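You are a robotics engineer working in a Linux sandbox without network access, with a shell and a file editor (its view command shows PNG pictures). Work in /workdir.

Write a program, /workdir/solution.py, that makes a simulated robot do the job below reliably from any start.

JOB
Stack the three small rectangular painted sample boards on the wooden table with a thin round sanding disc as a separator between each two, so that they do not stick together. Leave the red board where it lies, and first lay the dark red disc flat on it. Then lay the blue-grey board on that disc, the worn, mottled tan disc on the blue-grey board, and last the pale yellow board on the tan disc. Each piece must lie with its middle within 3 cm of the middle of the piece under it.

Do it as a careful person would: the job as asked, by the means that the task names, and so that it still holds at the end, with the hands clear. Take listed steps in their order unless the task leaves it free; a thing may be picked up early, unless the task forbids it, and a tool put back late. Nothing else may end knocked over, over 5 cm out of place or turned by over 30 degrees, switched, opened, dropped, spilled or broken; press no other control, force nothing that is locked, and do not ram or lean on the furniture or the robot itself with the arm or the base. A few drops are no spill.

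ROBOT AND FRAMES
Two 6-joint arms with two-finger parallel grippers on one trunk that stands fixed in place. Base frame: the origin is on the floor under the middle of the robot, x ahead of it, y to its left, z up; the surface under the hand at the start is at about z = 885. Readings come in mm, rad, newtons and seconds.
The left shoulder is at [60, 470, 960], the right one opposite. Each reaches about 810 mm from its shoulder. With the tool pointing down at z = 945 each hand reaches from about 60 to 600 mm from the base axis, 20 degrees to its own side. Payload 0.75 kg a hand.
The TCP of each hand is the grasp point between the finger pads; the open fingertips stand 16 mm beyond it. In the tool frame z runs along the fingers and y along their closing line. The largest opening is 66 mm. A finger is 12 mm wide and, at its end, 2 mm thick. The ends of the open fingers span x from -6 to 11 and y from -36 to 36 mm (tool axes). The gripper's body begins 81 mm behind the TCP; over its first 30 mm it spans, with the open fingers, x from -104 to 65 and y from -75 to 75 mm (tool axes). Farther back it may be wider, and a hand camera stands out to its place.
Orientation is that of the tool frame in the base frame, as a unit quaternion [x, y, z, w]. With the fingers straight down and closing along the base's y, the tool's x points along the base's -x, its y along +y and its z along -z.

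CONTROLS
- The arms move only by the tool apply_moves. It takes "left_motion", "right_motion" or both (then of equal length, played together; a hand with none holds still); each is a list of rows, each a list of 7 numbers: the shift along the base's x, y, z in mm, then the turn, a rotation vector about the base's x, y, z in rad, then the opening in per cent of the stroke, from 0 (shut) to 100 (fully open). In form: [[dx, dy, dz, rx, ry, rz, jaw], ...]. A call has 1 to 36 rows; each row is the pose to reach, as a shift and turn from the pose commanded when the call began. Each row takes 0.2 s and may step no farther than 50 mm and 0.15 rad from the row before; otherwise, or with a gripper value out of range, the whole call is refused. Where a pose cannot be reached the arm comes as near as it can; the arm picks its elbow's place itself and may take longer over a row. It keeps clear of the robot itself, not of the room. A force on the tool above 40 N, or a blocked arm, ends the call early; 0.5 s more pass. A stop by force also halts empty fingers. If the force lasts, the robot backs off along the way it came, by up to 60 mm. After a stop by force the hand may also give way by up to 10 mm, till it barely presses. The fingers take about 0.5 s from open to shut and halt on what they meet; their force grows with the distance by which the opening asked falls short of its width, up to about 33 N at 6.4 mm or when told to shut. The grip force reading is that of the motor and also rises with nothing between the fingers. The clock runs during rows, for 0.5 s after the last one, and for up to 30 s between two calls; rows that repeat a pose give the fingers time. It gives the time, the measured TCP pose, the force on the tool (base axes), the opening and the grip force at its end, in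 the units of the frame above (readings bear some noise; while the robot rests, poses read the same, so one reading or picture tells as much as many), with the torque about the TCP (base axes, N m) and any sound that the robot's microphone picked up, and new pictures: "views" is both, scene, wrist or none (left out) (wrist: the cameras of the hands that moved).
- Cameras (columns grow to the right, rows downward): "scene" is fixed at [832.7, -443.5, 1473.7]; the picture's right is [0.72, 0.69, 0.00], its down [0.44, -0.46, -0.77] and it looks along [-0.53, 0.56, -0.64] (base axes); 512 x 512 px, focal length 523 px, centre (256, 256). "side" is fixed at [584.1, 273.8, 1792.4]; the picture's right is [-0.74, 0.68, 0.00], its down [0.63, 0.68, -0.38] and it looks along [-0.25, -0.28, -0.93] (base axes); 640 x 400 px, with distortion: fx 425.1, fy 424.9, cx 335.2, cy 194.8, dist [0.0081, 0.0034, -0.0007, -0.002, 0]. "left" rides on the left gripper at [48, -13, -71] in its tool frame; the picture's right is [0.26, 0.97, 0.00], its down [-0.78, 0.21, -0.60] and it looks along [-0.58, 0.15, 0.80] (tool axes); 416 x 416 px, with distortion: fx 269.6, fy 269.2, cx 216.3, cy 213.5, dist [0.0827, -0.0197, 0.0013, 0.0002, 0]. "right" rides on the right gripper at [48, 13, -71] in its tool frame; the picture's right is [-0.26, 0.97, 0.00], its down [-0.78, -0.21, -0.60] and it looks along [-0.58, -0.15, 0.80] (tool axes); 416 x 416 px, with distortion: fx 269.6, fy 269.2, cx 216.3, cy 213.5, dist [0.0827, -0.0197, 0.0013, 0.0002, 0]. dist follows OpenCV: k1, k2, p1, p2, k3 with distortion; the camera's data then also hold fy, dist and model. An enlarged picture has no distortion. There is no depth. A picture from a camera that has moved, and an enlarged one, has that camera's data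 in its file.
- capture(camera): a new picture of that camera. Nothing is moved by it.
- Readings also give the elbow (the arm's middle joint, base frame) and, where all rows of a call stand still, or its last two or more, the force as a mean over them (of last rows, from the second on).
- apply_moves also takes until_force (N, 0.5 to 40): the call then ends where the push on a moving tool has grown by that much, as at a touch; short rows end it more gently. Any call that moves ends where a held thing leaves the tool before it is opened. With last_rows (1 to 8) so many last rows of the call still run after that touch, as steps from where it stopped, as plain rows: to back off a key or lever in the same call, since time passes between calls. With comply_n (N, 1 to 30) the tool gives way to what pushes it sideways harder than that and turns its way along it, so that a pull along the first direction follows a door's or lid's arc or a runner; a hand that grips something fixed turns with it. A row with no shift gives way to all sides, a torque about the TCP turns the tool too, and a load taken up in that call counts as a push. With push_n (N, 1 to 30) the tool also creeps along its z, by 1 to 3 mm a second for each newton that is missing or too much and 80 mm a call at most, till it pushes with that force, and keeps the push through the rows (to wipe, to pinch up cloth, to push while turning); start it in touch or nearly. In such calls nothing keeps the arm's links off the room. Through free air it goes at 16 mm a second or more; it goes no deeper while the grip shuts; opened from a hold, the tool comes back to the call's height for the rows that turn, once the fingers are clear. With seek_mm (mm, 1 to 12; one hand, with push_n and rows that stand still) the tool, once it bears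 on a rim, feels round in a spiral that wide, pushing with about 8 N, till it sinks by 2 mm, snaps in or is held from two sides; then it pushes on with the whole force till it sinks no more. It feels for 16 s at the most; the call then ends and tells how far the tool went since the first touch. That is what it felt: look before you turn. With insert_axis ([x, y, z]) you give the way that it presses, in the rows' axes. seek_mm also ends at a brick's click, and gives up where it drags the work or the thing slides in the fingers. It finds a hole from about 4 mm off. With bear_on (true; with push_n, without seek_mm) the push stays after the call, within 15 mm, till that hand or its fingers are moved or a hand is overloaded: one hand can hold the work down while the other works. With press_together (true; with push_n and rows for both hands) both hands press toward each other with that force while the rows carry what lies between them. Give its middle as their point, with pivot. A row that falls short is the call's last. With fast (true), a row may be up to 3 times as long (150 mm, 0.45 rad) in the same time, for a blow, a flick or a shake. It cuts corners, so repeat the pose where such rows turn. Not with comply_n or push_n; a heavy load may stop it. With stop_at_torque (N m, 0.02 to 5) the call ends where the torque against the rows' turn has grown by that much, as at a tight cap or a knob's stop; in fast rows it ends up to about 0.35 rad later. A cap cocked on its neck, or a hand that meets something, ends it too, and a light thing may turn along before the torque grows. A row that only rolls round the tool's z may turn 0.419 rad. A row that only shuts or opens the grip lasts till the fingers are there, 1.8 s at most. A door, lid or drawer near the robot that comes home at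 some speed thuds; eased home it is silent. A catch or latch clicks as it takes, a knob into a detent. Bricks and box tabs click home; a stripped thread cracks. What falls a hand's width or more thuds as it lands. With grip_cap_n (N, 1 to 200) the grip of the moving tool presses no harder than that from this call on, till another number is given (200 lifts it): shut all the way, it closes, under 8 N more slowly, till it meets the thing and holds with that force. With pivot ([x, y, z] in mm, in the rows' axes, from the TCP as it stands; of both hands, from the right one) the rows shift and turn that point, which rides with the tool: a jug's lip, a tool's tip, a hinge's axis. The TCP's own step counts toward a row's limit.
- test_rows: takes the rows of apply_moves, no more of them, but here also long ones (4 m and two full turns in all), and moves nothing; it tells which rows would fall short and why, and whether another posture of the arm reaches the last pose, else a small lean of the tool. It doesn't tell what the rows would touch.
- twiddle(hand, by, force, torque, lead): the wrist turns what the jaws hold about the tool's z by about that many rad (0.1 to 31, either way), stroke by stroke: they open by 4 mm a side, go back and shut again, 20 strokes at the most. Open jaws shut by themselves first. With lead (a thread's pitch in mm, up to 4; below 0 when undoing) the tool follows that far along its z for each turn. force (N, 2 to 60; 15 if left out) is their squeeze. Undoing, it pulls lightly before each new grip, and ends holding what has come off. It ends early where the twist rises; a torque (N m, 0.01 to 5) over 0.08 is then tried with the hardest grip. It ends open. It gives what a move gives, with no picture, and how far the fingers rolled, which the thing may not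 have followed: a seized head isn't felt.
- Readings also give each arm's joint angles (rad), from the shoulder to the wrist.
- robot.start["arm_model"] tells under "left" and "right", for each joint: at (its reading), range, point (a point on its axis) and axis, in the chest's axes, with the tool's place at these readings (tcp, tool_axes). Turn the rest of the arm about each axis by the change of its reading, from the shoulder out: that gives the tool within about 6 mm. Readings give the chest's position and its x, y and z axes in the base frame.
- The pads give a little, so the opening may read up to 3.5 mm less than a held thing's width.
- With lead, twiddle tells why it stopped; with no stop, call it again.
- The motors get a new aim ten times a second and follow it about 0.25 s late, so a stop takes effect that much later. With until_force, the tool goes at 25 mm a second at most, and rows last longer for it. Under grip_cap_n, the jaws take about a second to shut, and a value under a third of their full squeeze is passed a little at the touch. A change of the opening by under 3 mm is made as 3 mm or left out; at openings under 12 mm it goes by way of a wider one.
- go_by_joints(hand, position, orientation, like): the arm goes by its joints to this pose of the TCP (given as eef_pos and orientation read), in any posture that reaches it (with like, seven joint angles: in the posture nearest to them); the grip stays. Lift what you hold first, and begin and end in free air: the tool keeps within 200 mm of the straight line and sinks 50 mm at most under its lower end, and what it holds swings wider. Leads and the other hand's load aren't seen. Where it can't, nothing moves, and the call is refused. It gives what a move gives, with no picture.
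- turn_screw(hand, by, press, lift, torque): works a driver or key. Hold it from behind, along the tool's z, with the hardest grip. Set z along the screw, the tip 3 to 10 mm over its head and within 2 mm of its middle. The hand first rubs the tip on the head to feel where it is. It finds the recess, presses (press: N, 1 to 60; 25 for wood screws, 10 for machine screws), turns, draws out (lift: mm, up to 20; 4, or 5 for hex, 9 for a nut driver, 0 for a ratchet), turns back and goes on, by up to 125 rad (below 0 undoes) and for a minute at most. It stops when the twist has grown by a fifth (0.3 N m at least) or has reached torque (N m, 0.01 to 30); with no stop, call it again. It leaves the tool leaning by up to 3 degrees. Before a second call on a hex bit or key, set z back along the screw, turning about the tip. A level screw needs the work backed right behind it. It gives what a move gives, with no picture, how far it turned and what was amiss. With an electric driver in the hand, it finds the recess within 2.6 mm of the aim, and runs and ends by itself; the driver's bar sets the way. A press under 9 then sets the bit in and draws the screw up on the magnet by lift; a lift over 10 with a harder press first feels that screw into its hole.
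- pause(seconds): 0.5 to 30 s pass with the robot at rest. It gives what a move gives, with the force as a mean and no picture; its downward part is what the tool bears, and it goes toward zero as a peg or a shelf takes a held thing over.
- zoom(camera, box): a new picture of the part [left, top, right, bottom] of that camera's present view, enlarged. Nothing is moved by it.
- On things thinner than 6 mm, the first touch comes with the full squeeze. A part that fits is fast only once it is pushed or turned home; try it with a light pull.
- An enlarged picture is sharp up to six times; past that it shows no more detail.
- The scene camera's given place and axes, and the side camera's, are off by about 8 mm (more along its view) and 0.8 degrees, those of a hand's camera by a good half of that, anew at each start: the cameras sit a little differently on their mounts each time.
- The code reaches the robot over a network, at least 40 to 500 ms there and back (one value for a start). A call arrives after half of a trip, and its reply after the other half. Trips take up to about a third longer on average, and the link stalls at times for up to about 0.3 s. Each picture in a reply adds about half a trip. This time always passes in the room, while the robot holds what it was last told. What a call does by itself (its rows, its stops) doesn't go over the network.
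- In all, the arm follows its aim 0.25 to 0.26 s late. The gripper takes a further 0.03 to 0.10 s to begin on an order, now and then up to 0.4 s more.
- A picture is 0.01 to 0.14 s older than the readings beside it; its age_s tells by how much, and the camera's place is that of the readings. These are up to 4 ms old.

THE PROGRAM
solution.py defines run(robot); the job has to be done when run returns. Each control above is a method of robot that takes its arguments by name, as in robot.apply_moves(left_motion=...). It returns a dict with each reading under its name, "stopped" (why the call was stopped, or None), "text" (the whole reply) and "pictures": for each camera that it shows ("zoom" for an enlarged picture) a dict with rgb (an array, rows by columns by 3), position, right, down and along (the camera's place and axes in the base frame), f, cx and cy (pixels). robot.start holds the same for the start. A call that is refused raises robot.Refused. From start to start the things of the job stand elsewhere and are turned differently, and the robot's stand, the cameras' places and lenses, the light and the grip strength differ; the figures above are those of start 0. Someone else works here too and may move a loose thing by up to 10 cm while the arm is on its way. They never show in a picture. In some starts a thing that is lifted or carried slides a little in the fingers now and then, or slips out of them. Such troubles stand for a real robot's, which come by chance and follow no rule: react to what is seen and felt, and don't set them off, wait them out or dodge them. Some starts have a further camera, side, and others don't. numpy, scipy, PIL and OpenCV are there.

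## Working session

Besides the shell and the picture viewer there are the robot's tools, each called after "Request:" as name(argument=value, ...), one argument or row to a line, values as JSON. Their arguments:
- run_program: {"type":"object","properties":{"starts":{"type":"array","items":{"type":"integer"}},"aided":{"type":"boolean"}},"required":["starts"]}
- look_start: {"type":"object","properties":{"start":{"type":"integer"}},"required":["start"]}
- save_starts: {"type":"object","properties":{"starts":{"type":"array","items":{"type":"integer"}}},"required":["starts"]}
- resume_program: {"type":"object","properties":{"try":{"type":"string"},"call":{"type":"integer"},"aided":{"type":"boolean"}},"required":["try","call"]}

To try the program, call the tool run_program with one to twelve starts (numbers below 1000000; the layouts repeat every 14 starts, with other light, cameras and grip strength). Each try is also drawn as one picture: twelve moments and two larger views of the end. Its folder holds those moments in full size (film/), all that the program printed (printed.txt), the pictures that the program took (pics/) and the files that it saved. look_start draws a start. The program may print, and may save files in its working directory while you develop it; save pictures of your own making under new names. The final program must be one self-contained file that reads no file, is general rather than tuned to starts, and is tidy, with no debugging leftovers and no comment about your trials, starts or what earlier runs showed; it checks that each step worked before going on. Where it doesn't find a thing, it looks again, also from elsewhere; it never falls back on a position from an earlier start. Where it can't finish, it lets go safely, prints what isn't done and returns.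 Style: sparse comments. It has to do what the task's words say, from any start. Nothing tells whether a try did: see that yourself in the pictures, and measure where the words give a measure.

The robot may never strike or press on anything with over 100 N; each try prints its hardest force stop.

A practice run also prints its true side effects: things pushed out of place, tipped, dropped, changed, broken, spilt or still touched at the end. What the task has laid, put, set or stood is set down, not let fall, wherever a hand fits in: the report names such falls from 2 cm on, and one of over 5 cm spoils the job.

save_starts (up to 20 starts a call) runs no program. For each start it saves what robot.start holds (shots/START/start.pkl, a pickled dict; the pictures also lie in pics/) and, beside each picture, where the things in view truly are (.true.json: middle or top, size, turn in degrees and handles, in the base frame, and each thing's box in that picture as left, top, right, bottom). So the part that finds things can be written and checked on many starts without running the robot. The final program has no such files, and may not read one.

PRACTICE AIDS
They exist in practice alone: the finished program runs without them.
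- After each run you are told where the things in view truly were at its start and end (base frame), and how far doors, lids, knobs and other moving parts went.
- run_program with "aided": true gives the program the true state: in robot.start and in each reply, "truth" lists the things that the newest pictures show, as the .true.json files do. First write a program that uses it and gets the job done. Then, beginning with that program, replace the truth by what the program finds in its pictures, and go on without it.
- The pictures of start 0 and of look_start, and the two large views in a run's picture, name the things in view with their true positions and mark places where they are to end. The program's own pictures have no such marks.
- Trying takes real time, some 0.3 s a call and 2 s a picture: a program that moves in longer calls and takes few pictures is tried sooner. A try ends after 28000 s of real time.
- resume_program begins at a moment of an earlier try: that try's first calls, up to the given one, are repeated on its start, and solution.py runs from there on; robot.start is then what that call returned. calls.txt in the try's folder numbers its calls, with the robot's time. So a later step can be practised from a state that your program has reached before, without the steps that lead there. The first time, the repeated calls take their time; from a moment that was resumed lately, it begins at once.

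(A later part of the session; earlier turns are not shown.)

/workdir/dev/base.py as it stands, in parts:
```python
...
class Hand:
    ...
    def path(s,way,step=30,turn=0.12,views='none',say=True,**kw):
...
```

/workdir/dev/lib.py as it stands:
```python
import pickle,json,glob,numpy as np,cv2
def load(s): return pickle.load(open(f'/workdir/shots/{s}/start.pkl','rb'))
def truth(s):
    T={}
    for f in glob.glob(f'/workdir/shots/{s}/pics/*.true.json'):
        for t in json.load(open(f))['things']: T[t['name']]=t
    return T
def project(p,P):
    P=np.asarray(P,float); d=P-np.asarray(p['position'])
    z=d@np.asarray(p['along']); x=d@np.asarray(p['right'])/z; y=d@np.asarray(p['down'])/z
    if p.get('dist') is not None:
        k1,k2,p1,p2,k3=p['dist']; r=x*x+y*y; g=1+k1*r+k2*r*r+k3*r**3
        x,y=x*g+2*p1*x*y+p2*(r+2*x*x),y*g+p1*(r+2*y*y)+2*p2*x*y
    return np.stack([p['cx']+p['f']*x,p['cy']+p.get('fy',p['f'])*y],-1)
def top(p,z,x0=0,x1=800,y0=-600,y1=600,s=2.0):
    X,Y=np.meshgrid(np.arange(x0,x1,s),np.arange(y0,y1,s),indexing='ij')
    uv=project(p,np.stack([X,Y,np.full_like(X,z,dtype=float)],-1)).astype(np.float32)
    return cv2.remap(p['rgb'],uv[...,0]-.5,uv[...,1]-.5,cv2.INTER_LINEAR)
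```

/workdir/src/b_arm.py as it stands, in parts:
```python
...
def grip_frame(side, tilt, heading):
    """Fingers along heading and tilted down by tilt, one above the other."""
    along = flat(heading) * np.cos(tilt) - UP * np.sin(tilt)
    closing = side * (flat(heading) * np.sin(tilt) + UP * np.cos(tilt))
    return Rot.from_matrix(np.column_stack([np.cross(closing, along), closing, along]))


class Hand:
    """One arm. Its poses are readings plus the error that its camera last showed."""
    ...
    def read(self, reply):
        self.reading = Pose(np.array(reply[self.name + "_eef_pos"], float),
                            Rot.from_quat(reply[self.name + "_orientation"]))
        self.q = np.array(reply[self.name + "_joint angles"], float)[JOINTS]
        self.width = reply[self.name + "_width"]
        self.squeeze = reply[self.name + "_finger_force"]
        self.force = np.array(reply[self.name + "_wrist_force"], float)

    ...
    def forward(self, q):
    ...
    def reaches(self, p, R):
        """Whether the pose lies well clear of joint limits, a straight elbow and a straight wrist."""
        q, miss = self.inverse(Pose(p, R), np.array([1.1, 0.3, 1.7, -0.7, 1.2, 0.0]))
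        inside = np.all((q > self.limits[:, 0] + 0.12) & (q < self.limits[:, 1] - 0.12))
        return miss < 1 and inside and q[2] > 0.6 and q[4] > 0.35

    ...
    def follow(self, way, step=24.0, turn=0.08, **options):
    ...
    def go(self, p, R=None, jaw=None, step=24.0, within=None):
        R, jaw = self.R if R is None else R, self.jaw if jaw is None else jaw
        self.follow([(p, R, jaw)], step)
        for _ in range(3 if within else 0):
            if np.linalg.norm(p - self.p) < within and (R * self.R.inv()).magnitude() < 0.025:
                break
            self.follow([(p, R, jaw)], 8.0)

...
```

```bash
cd /workdir && cat runs/007_start0/printed.txt && ls runs/007_start0/pics | tr '\n' ' ' && cat runs/007_start0/calls.txt | cut -c1-200 | head -120
```

```text
[4 8s] start fit [-4.1  1.9 -4.7] [ 4.4 -3.   1.8] (0.04 0.85 0.91)
[4 8s] start fit [-5.5  6.8 -3.8] [-0.8 -4.2 -0. ] (0.01 0.97 0.95)
[5 8s] shift [-4.8  4.4  4.5] edge (251.83 0.01) brick=[450.2  49.7 888. ] err[2.2 4.7 0. ] y110 t0 new=[387.9 229.2 886. ] err[ 4.9  4.2 -0. ] y127 t0 slate=[562.2 252.7 888. ] err[ 5.2 -1.3  0. ] y90 t0 used=[ 389.9 -114.3  886. ] err[-0.1  5.7  0. ] y90 t0 straw=[ 552.2 -131.7  888. ] err[-1.8  4.3 -0. ] y90 t0
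[9 18s] hover [-1.2 -0.6 24.4] route ([279.2 195.  887. ]) new=[387.9 229.4 886. ] err[4.9 4.4 0. ] y127 t0
[11 20s] press [385.6 224.9 911.3] [2.1 0.3 6.5]
[12 20s] press [385.6 224.8 906.7] [2.1 0.3 7.1]
[13 21s] press [386.2 224.4 903.8] [-0.7 -0.1  9.9]
[14 22s] press [387.1 223.7 903.5] [-2.3  1.4 16.8]
[15 24s] drag [317.1 188.7 904.2] [15.8 -4.2 19.5]
[16 25s] drag [293.7 185.3 904.8] [17.  -8.1 21.9]
[17 25s] dragged [294.5 191.  888.3] new=[295.9 192.1 886. ] err[4.9 6.1 0. ] y127 t0
[18 27s] drag [280.1 184.1 904.9] [17.  -9.2 22.1]
[21 31s] at edge 13.49 new=[267.7 196.5 886. ] err[4.7 7.5 0. ] y128 t1
[22 31s] wrist [ 1.7 22.1 -9.8] [2.1 4.4 1.4] (0.89 1.00)
[24 34s] under [-0.3  1.6 -0.8]
[25 37s] lifted [-1.1 -1.9 -1.6] TRUE ([264.0, 188.0, 900.0], 128.0, 13)
[27 39s] shut 0.70 32.80 (0.00 23.30) TRUE ([275.0, 188.0, 919.0], 126.0, 26)
[30 41s] held [ 0.7  4.9 -6.8] [-0.7 -0.2  0.4] (0.94) new=[311.1 199.1 937.2] tilt 27 err[ 0.1 12.1 -4.8] y126 t26
[33 45s] held [ 2.5 -5.8 -3.8] [-0.5 -0.   0.3] (0.91) new=[460.7  40.6 945.3] tilt 30 err[-3.3 10.6 -7.7] y124 t29
[34 46s] down [ 0.6  1.5 -0.9] TRUE ([467.0, 45.0, 930.0], 126.0, 30)
[36 48s] opened depth 23.34 TRUE ([467.0, 46.0, 913.0], 130.0, 26)
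[38 51s] low [-0.6  0.1  1.8] TRUE ([468.0, 47.0, 892.0], 131.0, 0)
[40 52s] back [-12.7  -0.9  -1.9] [  8.7 -18.4  -4.3] TRUE ([468.0, 47.0, 892.0], 131.0, 0)
[42 54s] back [-23.9  -0.    0. ] [  8.2 -17.7  -3.3] TRUE ([468.0, 47.0, 892.0], 131.0, 0)
[44 55s] back [-37.8   0.9   0.4] [  6.4 -16.9  -5.3] TRUE ([468.0, 47.0, 892.0], 131.0, 0)
[48 61s] laid [19.2  0.9  2. ] new=[469.5  50.6 892. ] err[ 1.5  3.6 -0. ] y131 t0
[52 67s] hover [-0.4 -1.7 23.6] route ([277.7 195.  891. ]) slate=[560.3 255.8 888. ] err[3.3 1.8 0. ] y90 t0
[54 69s] press [561.  246.9 915.1] [ 2.2 -0.9  5.9]
[55 70s] press [560.4 247.5 910.7] [ 2.  -0.9  6.6]
[56 71s] press [560.9 247.2 906.4] [ 3.6 -3.9  9.3]
[57 72s] press [562.  246.5 906. ] [ 4.1 -2.1 13.4]
[58 74s] drag [474.7 223.5 907. ] [15.9 -7.1 11.7]
[59 76s] drag [381.  197.6 907.7] [19.5 -6.4 22.1]
[60 78s] drag [299.6 180.6 908.8] [ 21.6 -11.5  31.1]
[61 79s] drag [288.4 182.  908.7] [ 20.1 -15.1  26.2]
[62 79s] dragged [286.7 191.3 893.7] slate=[289.  194.7 888. ] err[ 8.   6.7 -0. ] y90 t0
[63 80s] drag [281.8 183.2 909. ] [ 20.7 -13.4  27.9]
[66 84s] at edge 5.16 slate=[259.5 207.4 888. ] err[ 4.5  7.4 -0. ] y91 t0
[67 84s] wrist [-0.5 22.4 -9.5] [2.7 3.5 2. ] (0.77 0.89)
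[69 88s] under [-0.4  1.1 -1.2]
[70 90s] lifted [-0.7 -1.7 -1.7] TRUE ([257.0, 199.0, 903.0], 91.0, 14)
[72 94s] shut 4.90 32.70 (0.00 24.20) TRUE ([269.0, 199.0, 919.0], 91.0, 28)
[75 96s] held [ -0.7   7.8 -11.1] [-1.   1.   0.5] (0.95) slate=[300.5 213.1 936.5] tilt 28 err[-3.5 15.1 -7.5] y91 t28
[78 100s] held [ 1.9 -7.5 -1.6] [-1.7 -0.2 -1.6] (0.88) slate=[478.3  41.6 950.2] tilt 31 err[ -4.7  12.6 -10.8] y91 t31
[79 102s] down [1.2 2.  0.6] TRUE ([483.0, 41.0, 944.0], 91.0, 31)
[81 104s] opened depth 22.71 TRUE ([488.0, 41.0, 919.0], 90.0, 31)
[83 107s] low [-2.1  0.9  0.7] TRUE ([492.0, 42.0, 896.0], 88.0, 0)
[85 108s] back [-10.8  -1.1  -0. ] [  8.6 -18.4  -4.5] TRUE ([492.0, 42.0, 896.0], 88.0, 0)
[87 110s] back [-25.    0.3  -0.2] [  9.  -17.1  -4.1] TRUE ([492.0, 42.0, 896.0], 88.0, 0)
[89 111s] back [-36.6  -0.4   0.2] [  9.  -17.3  -4.1] TRUE ([492.0, 42.0, 896.0], 88.0, 0)
[93 116s] laid [23.9 -4.6  6. ] slate=[493.4  46.1 896. ] err[1.4 4.1 0. ] y88 t0
[97 122s] hover [ 0.3 -0.1 22.6] route ([ 274.8 -165.   887. ]) used=[ 389.2 -112.7  886. ] err[-0.8  7.3 -0. ] y90 t0
[99 124s] press [ 390.2 -111.2  911.3] [2.7 4.  7.2]
[100 125s] press [ 389.7 -111.3  905. ] [2.6 2.7 6.5]
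[101 126s] press [ 390.2 -110.9  903.7] [ 1.8  4.  10.9]
[102 128s] drag [ 309.8 -154.   903.5] [11.  13.6 13.2]
[103 129s] drag [ 292.6 -163.3  903.3] [10.7 14.1 16.3]
[104 129s] dragged [ 291.6 -165.1  886.6] used=[ 296.5 -162.6  886. ] err[-1.5  8.4 -0. ] y90 t0
[105 130s] drag [ 276.6 -164.7  903. ] [14.  10.  15.6]
[108 135s] at edge 21.31 used=[ 271.1 -166.9  886. ] err[-0.9  9.1 -0. ] y90 t0
[109 135s] wrist [ 7.4 -7.  -1.1] [-0.6  1.1 -5.3] (0.61 0.96)
[111 138s] under [ 0.4 -0.9 -0.4]
[112 140s] lifted [-0.5 -0.  -0.6] TRUE ([273.0, -176.0, 901.0], 89.0, 14)
[114 144s] shut 0.70 33.50 (0.00 25.40) TRUE ([284.0, -175.0, 919.0], 89.0, 28)
[117 145s] held [ -0.4   0.4 -10. ] [ 0.8  0.7 -0.4] (0.95) used=[ 312.7 -166.   943.2] tilt 28 err[-7.3 11.  -6.8] y89 t28
[120 151s] held [ 4.3  0.6 -5.8] [ 0.1  2.  -0. ] (0.86) used=[505.8  49.5 953.1] tilt 33 err[-3.2  9.5 -7.9] y91 t33
[121 152s] down [ 0.1 -0.3  2.5] TRUE ([505.0, 36.0, 948.0], 91.0, 32)
[123 155s] opened depth 22.75 TRUE ([521.0, 35.0, 900.0], 91.0, 0)
[125 158s] low [ 0.5 -3.  -4.9] TRUE ([521.0, 35.0, 900.0], 91.0, 0)
[127 159s] back [-10.7   1.2   4.2] [14.2 31.3 -0.1] TRUE ([521.0, 35.0, 900.0], 91.0, 0)
[129 161s] back [-24.6  -0.7   0.4] [13.4 29.4 -0.7] TRUE ([521.0, 35.0, 900.0], 91.0, 0)
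[131 163s] back [-36.8   0.3   1.4] [ 9.7 23.6 -1.6] TRUE ([521.0, 35.0, 900.0], 91.0, 0)
[135 169s] laid [28.9 -8.8  2. ] used=[522.3  37.3 900. ] err[ 1.3  2.3 -0. ] y91 t0
[139 175s] hover [ 0.1  1.2 24.7] route ([ 273.1 -180.   891. ]) straw=[ 551.7 -131.8  888. ] err[-2.3  4.2  0. ] y90 t0
[141 177s] press [ 549.6 -127.8  916. ] [4.2 3.9 6.2]
[142 178s] press [ 549.3 -128.   910.7] [5.1 4.9 6.6]
[143 179s] press [ 550.3 -127.   908.7] [5.3 4.2 9.6]
[144 180s] press [ 550.6 -126.9  908.3] [ 5.5  5.5 12.6]
[145 182s] drag [ 461.7 -144.8  908. ] [15.  11.4  9.7]
[146 184s] drag [ 365.  -159.7  907.4] [15.6 11.6 19.4]
[147 186s] drag [ 291.6 -170.6  907.1] [18.2 14.9 27. ]
[148 186s] dragged [ 292.7 -175.5  889.8] straw=[ 299.7 -172.6  888. ] err[-0.3  8.4 -0. ] y89 t0
[149 188s] drag [ 271.1 -171.2  906.8] [19.2 14.3 27.8]
[152 192s] at edge 9.46 straw=[ 259.1 -182.3  888. ] err[-0.9  9.7 -0. ] y88 t0
[153 192s] wrist [ 4.6 -5.7 -0. ] [-0.6  0.8 -5.8] (0.38 1.00)
Traceback (most recent call last):
  File "solution.py", line 852, in run
    _run(_R['robot'])
    ~~~~^^^^^^^^^^^^^
  File "solution.py", line 810, in run
    Job(robot).work()
    ~~~~~~~~~~~~~~~^^
  File "solution.py", line 800, in work
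    self.lay(hand, piece, self.pick(hand, piece))
                          ~~~~~~~~~^^^^^^^^^^^^^
  File "solution.py", line 706, in pick
    raise Trouble(f"the {hand.name} camera does not show the {piece.name}")
<run_path>.Trouble: the right camera does not show the pale yellow board
000_left.json 000_left.png 000_right.json 000_right.png 000_scene.json 000_scene.png 000_side.json 000_side.png 004_scene.json 004_scene.png 005_zoom.json 005_zoom.png 006_scene.json 006_scene.png 011_zoom.json 011_zoom.png 020_zoom.json 020_zoom.png 025_zoom.json 025_zoom.png 026_left.json 026_left.png 031_scene.json 031_scene.png 033_scene.json 033_scene.png 035_zoom.json 035_zoom.png 039_zoom.json 039_zoom.png 041_scene.json 041_scene.png 043_scene.json 043_scene.png 045_scene.json 045_scene.png 047_scene.json 047_scene.png 049_scene.json 049_scene.png 051_scene.json 051_scene.png 055_zoom.json 055_zoom.png 060_zoom.json 060_zoom.png 072_zoom.json 072_zoom.png 077_zoom.json 077_zoom.png 078_left.json 078_left.png 083_scene.json 083_scene.png 085_scene.json 085_scene.png 087_zoom.json 087_zoom.png 091_zoom.json 091_zoom.png 093_scene.json 093_scene.png 095_scene.json 095_scene.png 097_scene.json 097_scene.png 099_scene.json 099_scene.png 101_scene.json 101_scene.png 103_scene.json 103_scene.png 106_zoom.json 106_zoom.png 111_zoom.json 111_zoom.png 119_zoom.json 119_zoom.png 124_zoom.json 124_zoom.png 125_right.json 125_right.png 129_scene.json 129_scene.png 131_scene.json 131_scene.png 133_zoom.json 133_zoom.png 136_zoom.json 136_zoom.png 139_scene.json 139_scene.png 141_scene.json 141_scene.png 143_scene.json 143_scene.png 145_scene.json 145_scene.png 147_scene.json 147_scene.png 149_scene.json 149_scene.png 152_zoom.json 152_zoom.png 157_zoom.json 157_zoom.png 167_zoom.json 167_zoom.png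 171_zoom.json 171_zoom.png 172_right.json 172_right.png 1 4.2 s apply_moves
2 8.5 s apply_moves
3 8.7 s capture
4 10.2 s zoom
5 11.2 s capture
6 15.2 s apply_moves
7 16.6 s apply_moves
8 17.5 s apply_moves
9 17.6 s zoom
10 18.7 s apply_moves
11 19.5 s apply_moves
12 20.3 s apply_moves
13 21.1 s apply_moves
14 21.9 s apply_moves
15 24.1 s apply_moves
16 25.1 s apply_moves
17 25.2 s zoom
18 26.6 s apply_moves
19 28.2 s apply_moves
20 31.0 s apply_moves
21 31.1 s zoom
22 31.3 s capture
23 32.8 s apply_moves
24 34.4 s apply_moves
25 36.6 s apply_moves
26 36.7 s capture
27 39.0 s apply_moves
28 39.1 s capture
29 40.8 s apply_moves
30 40.9 s zoom
31 44.0 s apply_moves
32 45.0 s apply_moves
33 45.1 s zoom
34 46.5 s apply_moves
35 46.6 s capture
36 48.4 s apply_moves
37 48.5 s capture
38 51.0 s apply_moves
39 51.1 s capture
40 52.4 s apply_moves
41 52.5 s capture
42 53.7 s apply_moves
43 53.8 s capture
44 55.4 s apply_moves
45 55.5 s capture
46 57.3 s apply_moves
47 60.6 s apply_moves
48 60.7 s zoom
49 64.9 s apply_moves
50 66.3 s apply_moves
51 67.1 s apply_moves
52 67.2 s zoom
53 68.4 s apply_moves
54 69.2 s apply_moves
55 70.0 s apply_moves
56 70.8 s apply_moves
57 71.6 s apply_moves
58 73.8 s apply_moves
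59 76.0 s apply_moves
60 78.0 s apply_moves
61 78.8 s apply_moves
62 78.9 s zoom
63 80.1 s apply_moves
64 81.7 s apply_moves
65 84.5 s apply_moves
66 84.6 s zoom
67 84.9 s capture
68 86.4 s apply_moves
69 88.0 s apply_moves
70 90.3 s apply_moves
71 90.4 s capture
72 93.6 s apply_moves
73 94.0 s capture
74 95.6 s apply_moves
75 95.7 s zoom
76 99.3 s apply_moves
77 100.3 s apply_moves
78 100.4 s zoom
79 101.7 s apply_moves
80 101.8 s capture
81 103.7 s apply_moves
82 103.8 s capture
83 106.6 s apply_moves
84 106.7 s capture
85 108.0 s apply_moves
86 108.1 s capture
87 109.6 s apply_moves
88 109.7 s capture
89 110.9 s apply_moves
90 111.0 s capture
91 112.9 s apply_moves
92 116.5 s apply_moves
93 116.6 s zoom
94 119.8 s apply_moves
95 121.2 s apply_moves
96 122.0 s apply_moves
97 122.1 s zoom
98 123.2 s apply_moves
99 124.0 s apply_moves
100 124.8 s apply_moves
101 125.6 s apply_moves
102 127.8 s apply_moves
103 128.8 s apply_moves
104 128.9 s zoom
105 130.2 s apply_moves
106 131.9 s apply_moves
107 134.8 s apply_moves
108 134.9 s zoom
109 135.1 s capture
110 136.7 s apply_moves
111 138.2 s apply_moves
112 140.5 s apply_moves
113 140.6 s capture
114 143.5 s apply_moves
115 143.6 s capture
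116 145.4 s apply_moves
117 145.5 s zoom
118 149.5 s apply_moves
119 150.7 s apply_moves
120 150.8 s zoom
```

View /workdir/runs/007_start0/film.png

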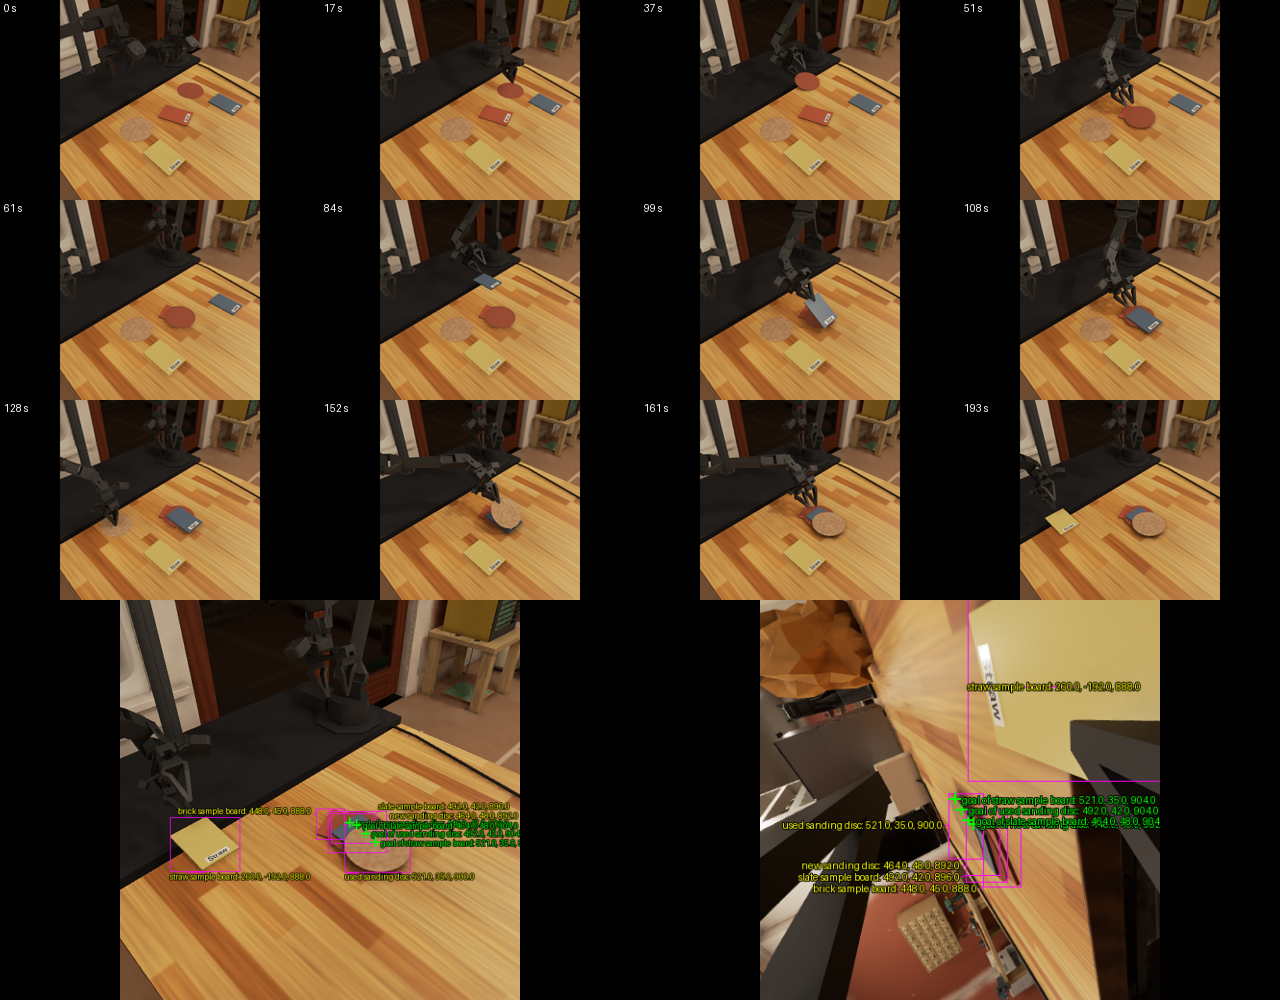

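```bash
cd /workdir && cat > dev/probe_kp.py <<'EOF'

def run(robot):
    import pickle
    rng = np.random.default_rng(1)
    data = []
    for name in ("left", "right"):
        hand = Hand(robot, name)
        cmd = [hand.reading.p.copy(), hand.reading.R]
        orig = hand.play
        def play(rows, **o):
            motion = [[float(v) for v in row] for row in rows]
            reply = robot.apply_moves(**{name + "_motion": motion}, views="none", **o)
            hand.read(reply); hand.jaw = motion[-1][6]
            cmd[0] = cmd[0] + motion[-1][:3]; cmd[1] = Rot.from_rotvec(motion[-1][3:6]) * cmd[1]
            J = hand.forward(hand.q)[1]
            data.append(dict(name=name, q=hand.q, J=J, F=hand.force, M=np.array(reply[name + "_torque"]), lead=hand.lead.copy(),
                             d=np.r_[cmd[0] - hand.reading.p, 200 * (cmd[1] * hand.reading.R.inv()).as_rotvec()], p=hand.reading.p, stopped=reply["stopped"]))
            if reply["stopped"]: print("stopped", reply["stopped"])
        hand.play = play
        s = hand.side
        if name == "left": print(robot.start["text"])
        for k in range(14):
            p = np.array([rng.uniform(280, 560), s * rng.uniform(120, 260), rng.uniform(990, 1040)])
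            R = grip_frame(s, np.radians(rng.uniform(30, 70)), rng.uniform(-0.3, 0.1) * s)
            if hand.reaches(p, R):
                hand.go(p, R, 0)
                hand.go(p + rng.normal(0, 10, 3), Rot.from_rotvec(rng.normal(0, .05, 3)) * R, 0)
        R = grip_frame(s, np.radians(65), 0)
        y = 345.0 if s > 0 else -250.0
        x = 470.0 if s > 0 else 500.0
        hand.go(np.array([x, y, 960.0]), R, 0)
        hand.go(np.array([x, y, 912.0]), R, 0)
        for k in range(7):
            hand.play([[0, 0, -4, 0, 0, 0, 0]])
        for d in ([-4, 0], [-4, 0], [-4, 0], [0, 5], [0, 5], [6, 0], [6, 0], [6, 0], [0, -6], [0, -6], [0, -6]):
            hand.play([[*d, 0, 0, 0, 0, 0]])
        hand.play([[0, 0, 40, 0, 0, 0, 0]])
        hand.follow([(np.array([x, y, 1000.0]), R, 0), (np.array([215, 250.0 * s, 1040]), R, 0)])
    pickle.dump(data, open("kp.pkl", "wb"))
EOF
cat src/a_vision.py src/b_arm.py dev/probe_kp.py > solution.py
python3 - <<'EOF'
import sys; sys.path.insert(0,'dev')
from lib import *
for s in range(14):
    st=load(s); P=st['pictures']; T=truth(s)
    print(s, 'scene',np.round(P['scene']['position']), round(P['scene']['f']), 'side' , np.round(P['side']['position']) if 'side' in P else None)
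    print('    ', {k.split()[0]:(v.get('centre') or v.get('middle'))[:2]+[v.get('yaw',v.get('turn'))] for k,v in T.items()})
EOF
```

```text
0 scene [ 833. -444. 1474.] 523 side [ 584.  274. 1792.]
     {'new': [383.0, 225.0, 127.0], 'brick': [448.0, 45.0, 110.0], 'slate': [557.0, 254.0, 90.0], 'used': [390.0, -120.0, 90.0], 'straw': [554.0, -136.0, 90.0]}
1 scene [ 901.  613. 1924.] 703 side [ 561.  -24. 1834.]
     {'new': [425.0, 206.0, -76.0], 'brick': [489.0, 42.0, 62.0], 'slate': [625.0, 167.0, 90.0], 'used': [440.0, -120.0, 90.0], 'straw': [599.0, -175.0, 90.0]}
2 scene [ 998. -189. 1462.] 564 side [ 386.  303. 1791.]
     {'new': [392.0, 242.0, -133.0], 'brick': [426.0, 36.0, 105.0], 'slate': [572.0, 242.0, 90.0], 'used': [390.0, -120.0, 90.0], 'straw': [528.0, -91.0, 90.0]}
3 scene [ 730. -349. 1652.] 531 side [ 274. -421. 2086.]
     {'new': [383.0, 120.0, 96.0], 'brick': [428.0, -22.0, 73.0], 'slate': [574.0, 112.0, 90.0], 'used': [390.0, -220.0, 90.0], 'straw': [517.0, -202.0, 90.0]}
4 scene [ 632. -410. 1678.] 530 side [ 639.  185. 1798.]
     {'new': [390.0, 220.0, 90.0], 'brick': [413.0, 47.0, 16.0], 'slate': [535.0, 195.0, 90.0], 'used': [390.0, -120.0, 90.0], 'straw': [562.0, -178.0, 90.0]}
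5 scene [1026.   13. 1528.] 657 side [ 720.   15. 2117.]
     {'new': [459.0, 181.0, 176.0], 'brick': [488.0, 37.0, 75.0], 'slate': [619.0, 180.0, 90.0], 'used': [440.0, -120.0, 90.0], 'straw': [568.0, -150.0, 90.0]}
6 scene [ 709. -390. 1678.] 514 side [ 446.  244. 1839.]
     {'new': [445.0, 236.0, -121.0], 'brick': [484.0, 69.0, 103.0], 'slate': [603.0, 208.0, 90.0], 'used': [440.0, -120.0, 90.0], 'straw': [595.0, -184.0, 90.0]}
7 scene [ 836.  373. 1606.] 548 side [ 528. -170. 1770.]
     {'new': [382.0, 261.0, -171.0], 'brick': [439.0, 50.0, -75.0], 'slate': [562.0, 259.0, 90.0], 'used': [390.0, -120.0, 90.0], 'straw': [521.0, -71.0, 90.0]}
8 scene [ 683.  648. 1444.] 615 side [ 641.   51. 1771.]
     {'new': [412.0, 225.0, 83.0], 'brick': [447.0, 43.0, -10.0], 'slate': [574.0, 234.0, 90.0], 'used': [390.0, -120.0, 90.0], 'straw': [543.0, -92.0, 90.0]}
9 scene [ 854.  337. 1630.] 574 side [ 582.  117. 2164.]
     {'new': [446.0, 183.0, -27.0], 'brick': [485.0, 34.0, -104.0], 'slate': [630.0, 149.0, 90.0], 'used': [440.0, -170.0, 90.0], 'straw': [574.0, -194.0, 90.0]}
10 scene [1385.  253. 1617.] 703 side [ 515.  104. 1852.]
     {'new': [380.0, 327.0, -104.0], 'brick': [415.0, 81.0, -160.0], 'slate': [533.0, 290.0, 90.0], 'used': [390.0, -70.0, 90.0], 'straw': [540.0, -115.0, 90.0]}
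11 scene [ 972.  349. 1962.] 703 side [ 467. -135. 1843.]
     {'new': [390.0, 111.0, 76.0], 'brick': [431.0, -59.0, 40.0], 'slate': [553.0, 130.0, 90.0], 'used': [390.0, -220.0, 90.0], 'straw': [576.0, -250.0, 90.0]}
12 scene [ 947.  480. 1468.] 571 side [ 587.  127. 1830.]
     {'new': [406.0, 240.0, 97.0], 'brick': [429.0, 38.0, -81.0], 'slate': [554.0, 212.0, 90.0], 'used': [390.0, -120.0, 90.0], 'straw': [574.0, -146.0, 90.0]}
13 scene [ 795.   37. 1670.] 560 side [ 499.  550. 2077.]
     {'new': [369.0, 310.0, 15.0], 'brick': [420.0, 105.0, -102.0], 'slate': [526.0, 343.0, 90.0], 'used': [390.0, -20.0, 90.0], 'straw': [530.0, -7.0, 90.0]}
```

Request:
run_program(
  starts=[0,5],
)

```text
start 0: the program ran to its end; ended at 126 s after 100 calls; force stops 2, the hardest at 50 N; side effects: none; picture: runs/008_start0/film.png
truly, at the start (base frame, mm): new sanding disc middle [383.0, 225.0, 886.0], turned 127.0 degrees; brick sample board middle [448.0, 45.0, 888.0], turned 110.0 degrees; slate sample board middle [557.0, 254.0, 888.0], turned 90.0 degrees; used sanding disc middle [390.0, -120.0, 886.0], turned 90.0 degrees; straw sample board middle [554.0, -136.0, 888.0], turned 90.0 degrees
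truly, at the end (base frame, mm): new sanding disc middle [383.0, 225.0, 886.0], turned 127.0 degrees; brick sample board middle [448.0, 45.0, 888.0], turned 110.0 degrees; slate sample board middle [557.0, 254.0, 888.0], turned 90.0 degrees; used sanding disc middle [390.0, -120.0, 886.0], turned 90.0 degrees; straw sample board middle [554.0, -136.0, 888.0], turned 90.0 degrees
clock: 0.0
left_eef_pos: [319.7, 152.9, 1042.6]
left_orientation: [0.001, 1.0, 0.004, -0.003]
left_wrist_force: [-2.0, 0.5, -1.3]
left_torque: [-0.03, -0.05, -0.02]
left_width: 66.1
left_finger_force: 0.2
left_joint angles: [0.885, 0.18, 0.0, 1.398, 0.0, 1.574, 0.883]
left_elbow: [131.0, 383.1, 1245.0]
right_eef_pos: [281.3, -72.8, 1087.3]
right_orientation: [-0.001, 1.0, -0.005, -0.003]
right_wrist_force: [0.1, 0.5, 0.1]
right_torque: [-0.06, 0.01, 0.01]
right_width: 66.1
right_finger_force: 0.0
right_joint angles: [1.063, 0.374, 0.0, 0.965, 0.0, 1.815, 1.059]
right_elbow: [140.1, -326.1, 1218.1]
chest position: [0.2, 0.0, 960.0]
chest axes: [[1.0, 0.0004, 0.0], [-0.0004, 1.0, 0.0], [0.0, 0.0, 1.0]]
stopped stopped in row 1 (left hand): the force on the tool passed its limit at 50 N (the readings are from after the stop); the commanded pose is now the measured one
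stopped stopped in row 1 (right hand): the force on the tool passed its limit at 40 N (the readings are from after the stop); the commanded pose is now the measured one

start 5: the program ran to its end; ended at 138 s after 100 calls; force stops 2, the hardest at 40 N; side effects: none; picture: runs/008_start5/film.png
truly, at the start (base frame, mm): new sanding disc middle [459.0, 181.0, 886.0], turned 176.0 degrees; brick sample board middle [488.0, 37.0, 888.0], turned 75.0 degrees; slate sample board middle [619.0, 180.0, 888.0], turned 90.0 degrees; used sanding disc middle [440.0, -120.0, 886.0], turned 90.0 degrees; straw sample board middle [568.0, -150.0, 888.0], turned 90.0 degrees
truly, at the end (base frame, mm): new sanding disc middle [459.0, 181.0, 886.0], turned 176.0 degrees; brick sample board middle [488.0, 37.0, 888.0], turned 75.0 degrees; slate sample board middle [619.0, 180.0, 888.0], turned 90.0 degrees; used sanding disc middle [440.0, -120.0, 886.0], turned 90.0 degrees; straw sample board middle [568.0, -150.0, 888.0], turned 90.0 degrees
clock: 0.0
left_eef_pos: [317.7, 157.9, 1042.4]
left_orientation: [0.001, 1.0, 0.004, -0.003]
left_wrist_force: [0.3, -0.5, 0.2]
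left_torque: [0.02, 0.02, -0.02]
left_width: 66.0
left_finger_force: 0.0
left_joint angles: [0.881, 0.161, 0.0, 1.424, 0.0, 1.567, 0.88]
left_elbow: [128.1, 387.0, 1247.0]
right_eef_pos: [264.0, -120.9, 1074.4]
right_orientation: [-0.001, 1.0, -0.004, -0.001]
right_wrist_force: [0.1, 0.0, 0.4]
right_torque: [-0.02, 0.02, -0.03]
right_width: 66.0
right_finger_force: 0.0
right_joint angles: [1.044, 0.162, 0.0, 1.316, -0.002, 1.672, 1.04]
right_elbow: [114.0, -377.1, 1245.9]
chest position: [-0.0, -0.1, 960.0]
chest axes: [[1.0, 0.0, 0.0], [0.0, 1.0, 0.0], [0.0, 0.0, 1.0]]
stopped stopped in row 1 (left hand): the force on the tool passed its limit at 40 N (the readings are from after the stop); the commanded pose is now the measured one
stopped stopped in row 1 (right hand): the force on the tool passed its limit at 40 N (the readings are from after the stop); the commanded pose is now the measured one
```

```bash
cd /workdir && cat > dev/t_kp.py <<'EOF'
import pickle,numpy as np,sys
np.set_printoptions(precision=2,suppress=True,linewidth=220)
for run in ('008_start0','008_start5'):
    D=pickle.load(open(f'runs/{run}/kp.pkl','rb'))
    for name in ('left','right'):
        rows=[]
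        for d in D:
            if d['name']!=name: continue
            if d['stopped']: break
            J=d['J']; dq=np.linalg.solve(J,d['d']); tau=J.T@np.r_[d['F']/1000,d['M']/200]
            rows.append((dq,tau,d['lead'],d['p'],d['F'],d['d']))
        dq=np.array([r[0] for r in rows]); tau=np.array([r[1] for r in rows]); lead=np.array([r[2] for r in rows])
        print(run,name,len(rows))
        for j in range(6):
            A=np.c_[dq[:,j],np.ones(len(dq))]; c=np.linalg.lstsq(A,tau[:,j],rcond=None)[0]
            print('  j',j,'kp',c.round(2),'res',np.std(tau[:,j]-A@c).round(3),'dq sd mrad',(1000*dq[:,j].std()).round(1), 'lead err', (1000*np.std((dq-lead)[:28,j])).round(1))
        if run=='008_start0' and name=='left':
            for r in rows: print(r[3], 'dq',1000*r[0],'tau',r[1],'F',r[4])
EOF
python3 dev/t_kp.py
```

```text
008_start0 left 36
  j 0 kp [-1.64  0.01] res 0.987 dq sd mrad 3.7 lead err 1.9
  j 1 kp [-88.46  -1.11] res 2.151 dq sd mrad 21.2 lead err 5.8
  j 2 kp [-349.77    5.87] res 1.66 dq sd mrad 8.9 lead err 5.0
  j 3 kp [4.05 0.21] res 0.392 dq sd mrad 20.0 lead err 20.7
  j 4 kp [18.94  0.35] res 1.953 dq sd mrad 17.5 lead err 13.3
  j 5 kp [ 1.19 -0.04] res 0.06 dq sd mrad 20.6 lead err 22.3
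[421.9 253.7 994.6] dq [  3.51 -34.7   28.78 -19.74 -42.02  16.37] tau [ 1.    0.2  -4.73 -0.08 -2.99 -0.07] F [ 13.2 -10.7   1.8]
[ 427.7  247.5 1003.6] dq [ 12.3    3.98  12.28 -33.78 -30.69  30.87] tau [-0.87  0.95  4.69  0.13  2.52  0.01] F [-10.4   8.9  -4.4]
[ 430.8  166.7 1026.1] dq [ 13.13  12.27  18.26 -66.21 -11.8   70.45] tau [-0.37 -2.18 -1.07 -0.29  0.53  0.05] F [-1.8  1.7  4.9]
[ 432.3  163.1 1022.4] dq [  5.58   9.54  22.49 -61.59 -14.76  66.78] tau [ 0.59 -2.47 -2.04 -0.37 -0.13  0.03] F [-1.3 -1.2  5.7]
[ 416.1  256.2 1041.3] dq [  8.68 -32.57  18.35 -37.45 -27.81  43.25] tau [ 0.59  3.58  2.25  0.43 -0.31 -0.06] F [ 2.3 -2.7 -8.8]
[ 410.6  259.1 1041.1] dq [ 12.07 -26.49  29.38 -44.57 -23.31  44.66] tau [ 0.71  0.29 -3.72 -0.41 -2.79  0.04] F [10.7 -8.   1.2]
[450.4 250.5 989.5] dq [  5.84  11.99  22.44 -68.34 -32.27  73.49] tau [ 0.39 -2.66 -2.41 -0.21 -0.38  0.03] F [-0.3 -1.2  6.7]
[453.4 249.2 979.5] dq [  3.44  10.38  24.59 -65.47 -38.33  68.19] tau [ 0.32 -2.23 -2.12 -0.28 -0.42 -0.06] F [ 0.1 -1.1  5.5]
[ 423.2  190.7 1027.2] dq [ 11.55  21.66  -4.96 -50.24  14.75  54.1 ] tau [-2.16 -0.31  3.38  0.86  1.92  0.06] F [-6.1 11.3 -1.6]
[ 432.3  194.8 1020.1] dq [  4.14  19.93  -0.61 -47.38  10.78  53.34] tau [-1.52 -0.43  3.36  1.03  1.81  0.06] F [-7.9 10.6 -1.2]
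[ 519.5  240.4 1030.2] dq [  1.26   3.54  10.13 -33.41 -29.92  38.59] tau [-1.08  0.45  4.51  0.16  2.49 -0.05] F [-12.4   8.9  -3.6]
[ 520.9  243.4 1024.5] dq [  3.14 -40.45  34.48 -40.19 -49.85  44.57] tau [ 1.06  0.9  -4.02 -0.07 -2.48 -0.01] F [14.4 -9.6  1.1]
[ 458.5  231.3 1041.3] dq [ 11.54 -24.64  26.52 -92.81  -2.92  95.01] tau [ 1.37  1.48 -3.13 -0.34 -2.3   0.12] F [11.5 -9.8 -1. ]
[ 456.   225.  1045.5] dq [ 12.54  12.24   9.45 -70.57  -5.03  80.18] tau [-1.6   0.41  3.87  0.48  1.85 -0.04] F [-7.6  9.4 -3.6]
[ 511.5  245.3 1020.3] dq [  7.57  10.79   7.73 -74.7   -5.96  83.03] tau [-1.16 -0.34  3.58  0.51  1.86 -0.05] F [-10.9   8.6  -1.4]
[ 494.9  230.8 1033.1] dq [  9.46 -26.37  19.9  -63.64  -3.41  66.63] tau [ 1.5   1.18 -3.33 -0.43 -2.58  0.1 ] F [11.9 -9.5 -0.6]
[ 367.6  217.  1002.5] dq [ 10.38 -19.47  23.59 -71.69 -21.42  81.4 ] tau [ 1.41  0.86 -3.38 -0.4  -1.89 -0.07] F [  7.7 -11.6   0. ]
[367.  228.5 977.8] dq [   6.46  -14.94   26.39 -111.26  -26.79  113.67] tau [ 1.22  0.88 -3.37 -0.12 -1.79  0.13] F [  8.3 -11.3  -1.2]
[ 463.2  180.1 1027.7] dq [  6.78   7.68   6.26 -37.71 -16.06  41.65] tau [-1.26  1.21  4.91  0.61  2.8   0.03] F [-10.5  11.   -5.2]
[ 475.8  183.7 1024.8] dq [  4.41   2.51  12.3  -28.12 -31.04  32.42] tau [-0.16  0.31  4.01  0.38  3.02 -0.02] F [-11.6   8.   -1.7]
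[ 302.   155.8 1032.6] dq [ 17.74 -27.04  26.62 -41.13 -13.84  46.03] tau [ 0.98  0.71 -3.98 -0.38 -3.21  0.04] F [  7.7 -13.4   0.2]
[ 298.6  148.9 1032.2] dq [ 14.08   8.09   9.55 -34.74 -15.79  46.73] tau [-0.98  0.66  4.13  0.34  2.15 -0.05] F [-4.6 11.  -4.7]
[ 483.   172.1 1007.2] dq [  4.5    7.55  10.33 -79.36 -32.67  72.72] tau [-1.28  0.25  4.02  0.53  2.56  0.18] F [-9.9  9.3 -1.2]
[ 472.2  175.1 1004.7] dq [ 12.35 -34.4   28.81 -93.67 -21.09  95.82] tau [ 0.35  1.22 -3.55 -0.39 -1.88  0.08] F [ 12.5 -10.4  -0.5]
[ 496.1  230.5 1028.4] dq [  3.76   5.23   9.42 -40.07 -16.37  41.35] tau [-0.64  1.02  4.79  0.61  2.68 -0.04] F [-12.3   8.5  -4.6]
[ 487.9  231.5 1017.1] dq [  4.01 -34.51  22.95 -31.55 -24.2   36.12] tau [ 1.68  0.4  -4.39 -0.2  -2.97 -0.02] F [ 13.1 -11.6   1.9]
[ 420.8  229.4 1007.4] dq [ 10.04 -30.2   25.48 -34.31 -29.63  31.94] tau [ 0.77  0.53 -4.37 -0.27 -2.78  0.06] F [ 12.5 -10.9   1.3]
[ 424.2  219.4 1012.5] dq [ 11.14 -31.14  27.6  -47.95 -37.68  43.4 ] tau [ 0.3  -0.01 -4.6  -0.37 -2.59  0.11] F [12.4 -9.9  2.7]
[468.9 345.  960.3] dq [  3.69   5.86  24.27 -33.52 -42.25  35.83] tau [ 0.18 -2.65 -2.16 -0.18 -0.16 -0.02] F [-0.2 -0.6  7.1]
[469.1 345.4 912.6] dq [ 10.09   9.9   23.13 -52.15 -45.79  54.78] tau [-0.82 -2.09 -1.55 -0.27  0.02  0.04] F [0.6 1.6 5.7]
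[468.9 344.7 908. ] dq [  7.6   10.2   19.58 -48.83 -40.2   51.16] tau [-0.41 -2.07 -1.84 -0.15 -0.17  0.08] F [1.2 0.3 5.6]
[468.6 344.9 904.5] dq [  7.25  11.62  20.34 -49.92 -44.5   51.35] tau [-0.53 -2.82 -2.54 -0.24 -0.36  0.05] F [1.8 0.5 7.3]
[468.7 344.9 900.9] dq [  8.93  13.18  19.84 -57.16 -43.11  60.13] tau [-0.52 -2.95 -2.54 -0.25 -0.34  0.04] F [1.5 0.6 7.6]
[469.1 345.1 900.1] dq [  9.27  19.3   23.45 -59.73 -50.29  62.91] tau [ 0.31 -5.75 -3.71 -0.13 -0.25  0.08] F [-2.3 -0.5 14.9]
[469.4 345.  899.9] dq [  7.84  27.58  25.17 -57.22 -55.13  58.55] tau [ 0.09 -8.8  -4.54 -0.31  0.2   0.09] F [-6.9  1.2 23. ]
[469.6 345.  899.7] dq [  6.78  36.33  26.47 -56.22 -60.08  57.26] tau [  0.46 -11.33  -4.53  -0.21   0.84   0.13] F [-13.4   2.1  30. ]
008_start0 right 43
  j 0 kp [-113.85    1.12] res 1.367 dq sd mrad 7.2 lead err 2.9
  j 1 kp [-160.65   -0.54] res 3.188 dq sd mrad 23.1 lead err 12.4
  j 2 kp [-365.37    5.85] res 2.725 dq sd mrad 11.4 lead err 7.6
  j 3 kp [ 2.8  -0.04] res 0.785 dq sd mrad 26.6 lead err 30.6
  j 4 kp [-7.52 -0.14] res 2.322 dq sd mrad 19.8 lead err 16.9
  j 5 kp [0.28 0.  ] res 0.063 dq sd mrad 27.0 lead err 31.5
008_start5 left 44
  j 0 kp [-55.33   0.7 ] res 1.113 dq sd mrad 6.3 lead err 2.7
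  j 1 kp [-147.85   -1.71] res 2.896 dq sd mrad 23.9 lead err 5.9
  j 2 kp [-344.03    4.14] res 2.134 dq sd mrad 13.5 lead err 7.4
  j 3 kp [10.95  0.49] res 0.532 dq sd mrad 16.9 lead err 18.5
  j 4 kp [27.93  0.08] res 2.205 dq sd mrad 14.5 lead err 11.6
  j 5 kp [ 0.58 -0.03] res 0.076 dq sd mrad 19.5 lead err 19.9
008_start5 right 43
  j 0 kp [-118.7    1. ] res 1.16 dq sd mrad 8.0 lead err 2.6
  j 1 kp [-154.82   -1.28] res 2.898 dq sd mrad 21.2 lead err 11.2
  j 2 kp [-289.71    3.45] res 2.276 dq sd mrad 11.4 lead err 7.7
  j 3 kp [ 1.77 -0.12] res 0.674 dq sd mrad 22.6 lead err 25.9
  j 4 kp [6.12 0.19] res 1.978 dq sd mrad 16.6 lead err 15.1
  j 5 kp [0.12 0.02] res 0.056 dq sd mrad 23.9 lead err 27.1
```

```bash
cd /workdir && cat > dev/t_kp.py <<'EOF'
import pickle,numpy as np,sys
np.set_printoptions(precision=2,suppress=True,linewidth=220)
for run in ('008_start0','008_start5'):
    D=pickle.load(open(f'runs/{run}/kp.pkl','rb'))
    for name in ('left','right'):
        R=[d for d in D if d['name']==name]
        A=[];b=[]
        for d0,d1 in zip(R[:-1],R[1:]):
            if d1['stopped'] or np.linalg.norm(d0['p']-d1['p'])>45: continue
            J=d1['J']; dq=np.linalg.solve(J,d1['d']-d0['d'])
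            P=np.linalg.pinv(J[:3].T/1000)
            A.append(P*dq); b.append(d1['F']-d0['F'])
        A=np.vstack(A);b=np.concatenate(b)
        k=np.linalg.lstsq(A[:,:5],b,rcond=None)[0]
        print(run,name,len(b),'K',k,'res',np.std(b-A[:,:5]@k),'of',np.std(b))
        k=np.linalg.lstsq(A[:,:3],b,rcond=None)[0]
        print(run,name,len(b),'K',k,'res',np.std(b-A[:,:3]@k),'of',np.std(b))
        if run=='008_start5' and name=='left':
            for d in R[-20:]: print(d['p'],'d',d['d'],'F',d['F'],'M',d['M'], d['q'])
EOF
python3 dev/t_kp.py
```

```text
008_start0 left 96 K [-195.5   -71.02 -549.94 -237.02 -180.69] res 3.5778329292855258 of 9.213638884450353
008_start0 left 96 K [-167.18  -72.63 -496.31] res 3.754294324673656 of 9.213638884450353
008_start0 right 108 K [-165.31  -72.01 -519.01 -375.71 -163.03] res 3.686537485196827 of 9.70277680581617
008_start0 right 108 K [-148.38  -76.81 -443.06] res 4.163750120841395 of 9.70277680581617
008_start5 left 96 K [-124.41  -97.6  -470.28 -519.13 -198.79] res 4.015656325474213 of 9.476175352195396
008_start5 left 96 K [ -50.93 -107.67 -394.93] res 4.444260352796952 of 9.476175352195396
[468.6 344.  907.2] d [-0.65 -0.86 -6.55  3.08 -3.45 -0.17] F [3.5 0.  7. ] M [0.12 0.27 0.08] [ 0.37  0.12  2.02 -0.28  0.61 -1.  ]
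[468.5 343.9 903.2] d [-0.55 -0.76 -6.55  3.08 -3.45 -0.17] F [2.7 0.3 7.3] M [0.08 0.31 0.09] [ 0.37  0.13  2.03 -0.28  0.59 -1.  ]
[468.6 344.  900.5] d [-0.65 -0.86 -7.85  3.08 -2.9  -0.17] F [ 1.4 -0.2 10.9] M [0.17 0.39 0.13] [ 0.37  0.13  2.03 -0.29  0.58 -0.99]
[468.8 344.1 900.2] d [ -0.85  -0.96 -11.55   2.55  -2.63   0.87] F [-1.8 -1.1 19. ] M [0.36 0.42 0.31] [ 0.37  0.13  2.04 -0.29  0.57 -0.99]
[468.8 344.1 900.1] d [ -0.85  -0.96 -15.45   3.04  -1.47   1.29] F [-4.1 -0.4 22.9] M [0.42 0.46 0.31] [ 0.37  0.13  2.04 -0.29  0.56 -0.99]
[469.  344.3 899.8] d [ -1.05  -1.16 -19.15   3.1   -0.3    1.02] F [-10.3   1.1  28.9] M [0.51 0.59 0.32] [ 0.37  0.13  2.05 -0.3   0.56 -0.98]
[469.  344.3 899.6] d [ -1.05  -1.16 -22.95   3.44   1.14   0.82] F [-13.    2.4  34.5] M [0.63 0.59 0.37] [ 0.37  0.13  2.05 -0.31  0.55 -0.97]
[468.7 344.3 899.7] d [ -4.75  -1.16 -23.05   3.99   3.48   0.97] F [-5.4  0.9 32.9] M [0.51 0.45 0.36] [ 0.37  0.12  2.06 -0.32  0.53 -0.96]
[468.2 344.1 899.9] d [ -8.25  -0.96 -23.25   3.87   4.7    1.53] F [ 5.8 -1.9 25.8] M [0.39 0.25 0.22] [ 0.38  0.12  2.07 -0.33  0.52 -0.95]
[467.8 344.  900. ] d [-11.85  -0.86 -23.35   3.95   6.14   2.43] F [14.  -1.3 21.5] M [0.35 0.17 0.23] [ 0.38  0.12  2.08 -0.34  0.52 -0.94]
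[467.3 344.2 900.2] d [-11.35   3.94 -23.55   3.84   6.95   4.15] F [19.9 -7.8 16.9] M [0.42 0.   0.01] [ 0.38  0.11  2.08 -0.34  0.51 -0.96]
[467.2 344.5 900.2] d [-11.25   8.64 -23.55   5.45   7.83   5.98] F [ 18.3 -12.4  16.8] M [ 0.33  0.08 -0.04] [ 0.37  0.11  2.09 -0.32  0.49 -0.98]
[467.1 344.5 900.2] d [ -5.15   8.64 -23.55   5.53   6.93   6.87] F [-3.5 -4.3 12. ] M [-0.15 -0.55 -0.26] [ 0.37  0.11  2.09 -0.31  0.49 -0.99]
[467.7 344.6 900.1] d [  0.25   8.54 -23.45   5.58   4.95   5.41] F [-19.2  -1.   19.2] M [-0.02 -0.34 -0.1 ] [ 0.36  0.12  2.08 -0.3   0.51 -1.  ]
[471.6 344.6 902.6] d [  2.35   8.54 -25.95   6.58   3.8    3.6 ] F [ 4.3 -1.2  0.7] M [-0.08 -0.32 -0.15] [ 0.36  0.12  2.05 -0.28  0.53 -1.02]
[469.2 339.2 902.3] d [  4.75   7.94 -25.65   6.51   2.63   3.87] F [-4.2  3.6  1.2] M [-0.19 -0.2  -0.03] [ 0.38  0.12  2.05 -0.29  0.53 -0.99]
[466.9 334.2 902.3] d [  7.05   6.94 -25.65   6.51   2.63   3.87] F [-9.7  5.5 -0.3] M [-0.18 -0.21  0.  ] [ 0.39  0.12  2.05 -0.3   0.54 -0.97]
[466.3 328.1 901.9] d [  7.65   7.04 -25.25   6.24   2.35   3.8 ] F [-13.4   7.6  -1.1] M [-0.23 -0.23 -0.04] [ 0.41  0.13  2.04 -0.31  0.55 -0.94]
[467.4 327.6 926.1] d [ 6.55  7.54 -9.45  3.84 -3.48  4.07] F [-0.9 -0.4 -8.6] M [ 0.   -0.18 -0.02] [ 0.41  0.1   1.98 -0.26  0.67 -1.01]
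[ 223.1  249.7 1065.9] d [  0.9    7.82 -19.82  -0.42   2.66   4.8 ] F [ 2.7 -1.5 -9. ] M [-0.26  0.08 -0.14] [ 1.27 -0.43  2.05 -0.48  1.38 -0.24]
008_start5 right 105 K [-135.78  -85.64 -384.6  -138.07 -148.42] res 3.7985652853388454 of 8.264985016578255
008_start5 right 105 K [-126.06  -83.25 -329.1 ] res 4.017079965978188 of 8.264985016578255
```

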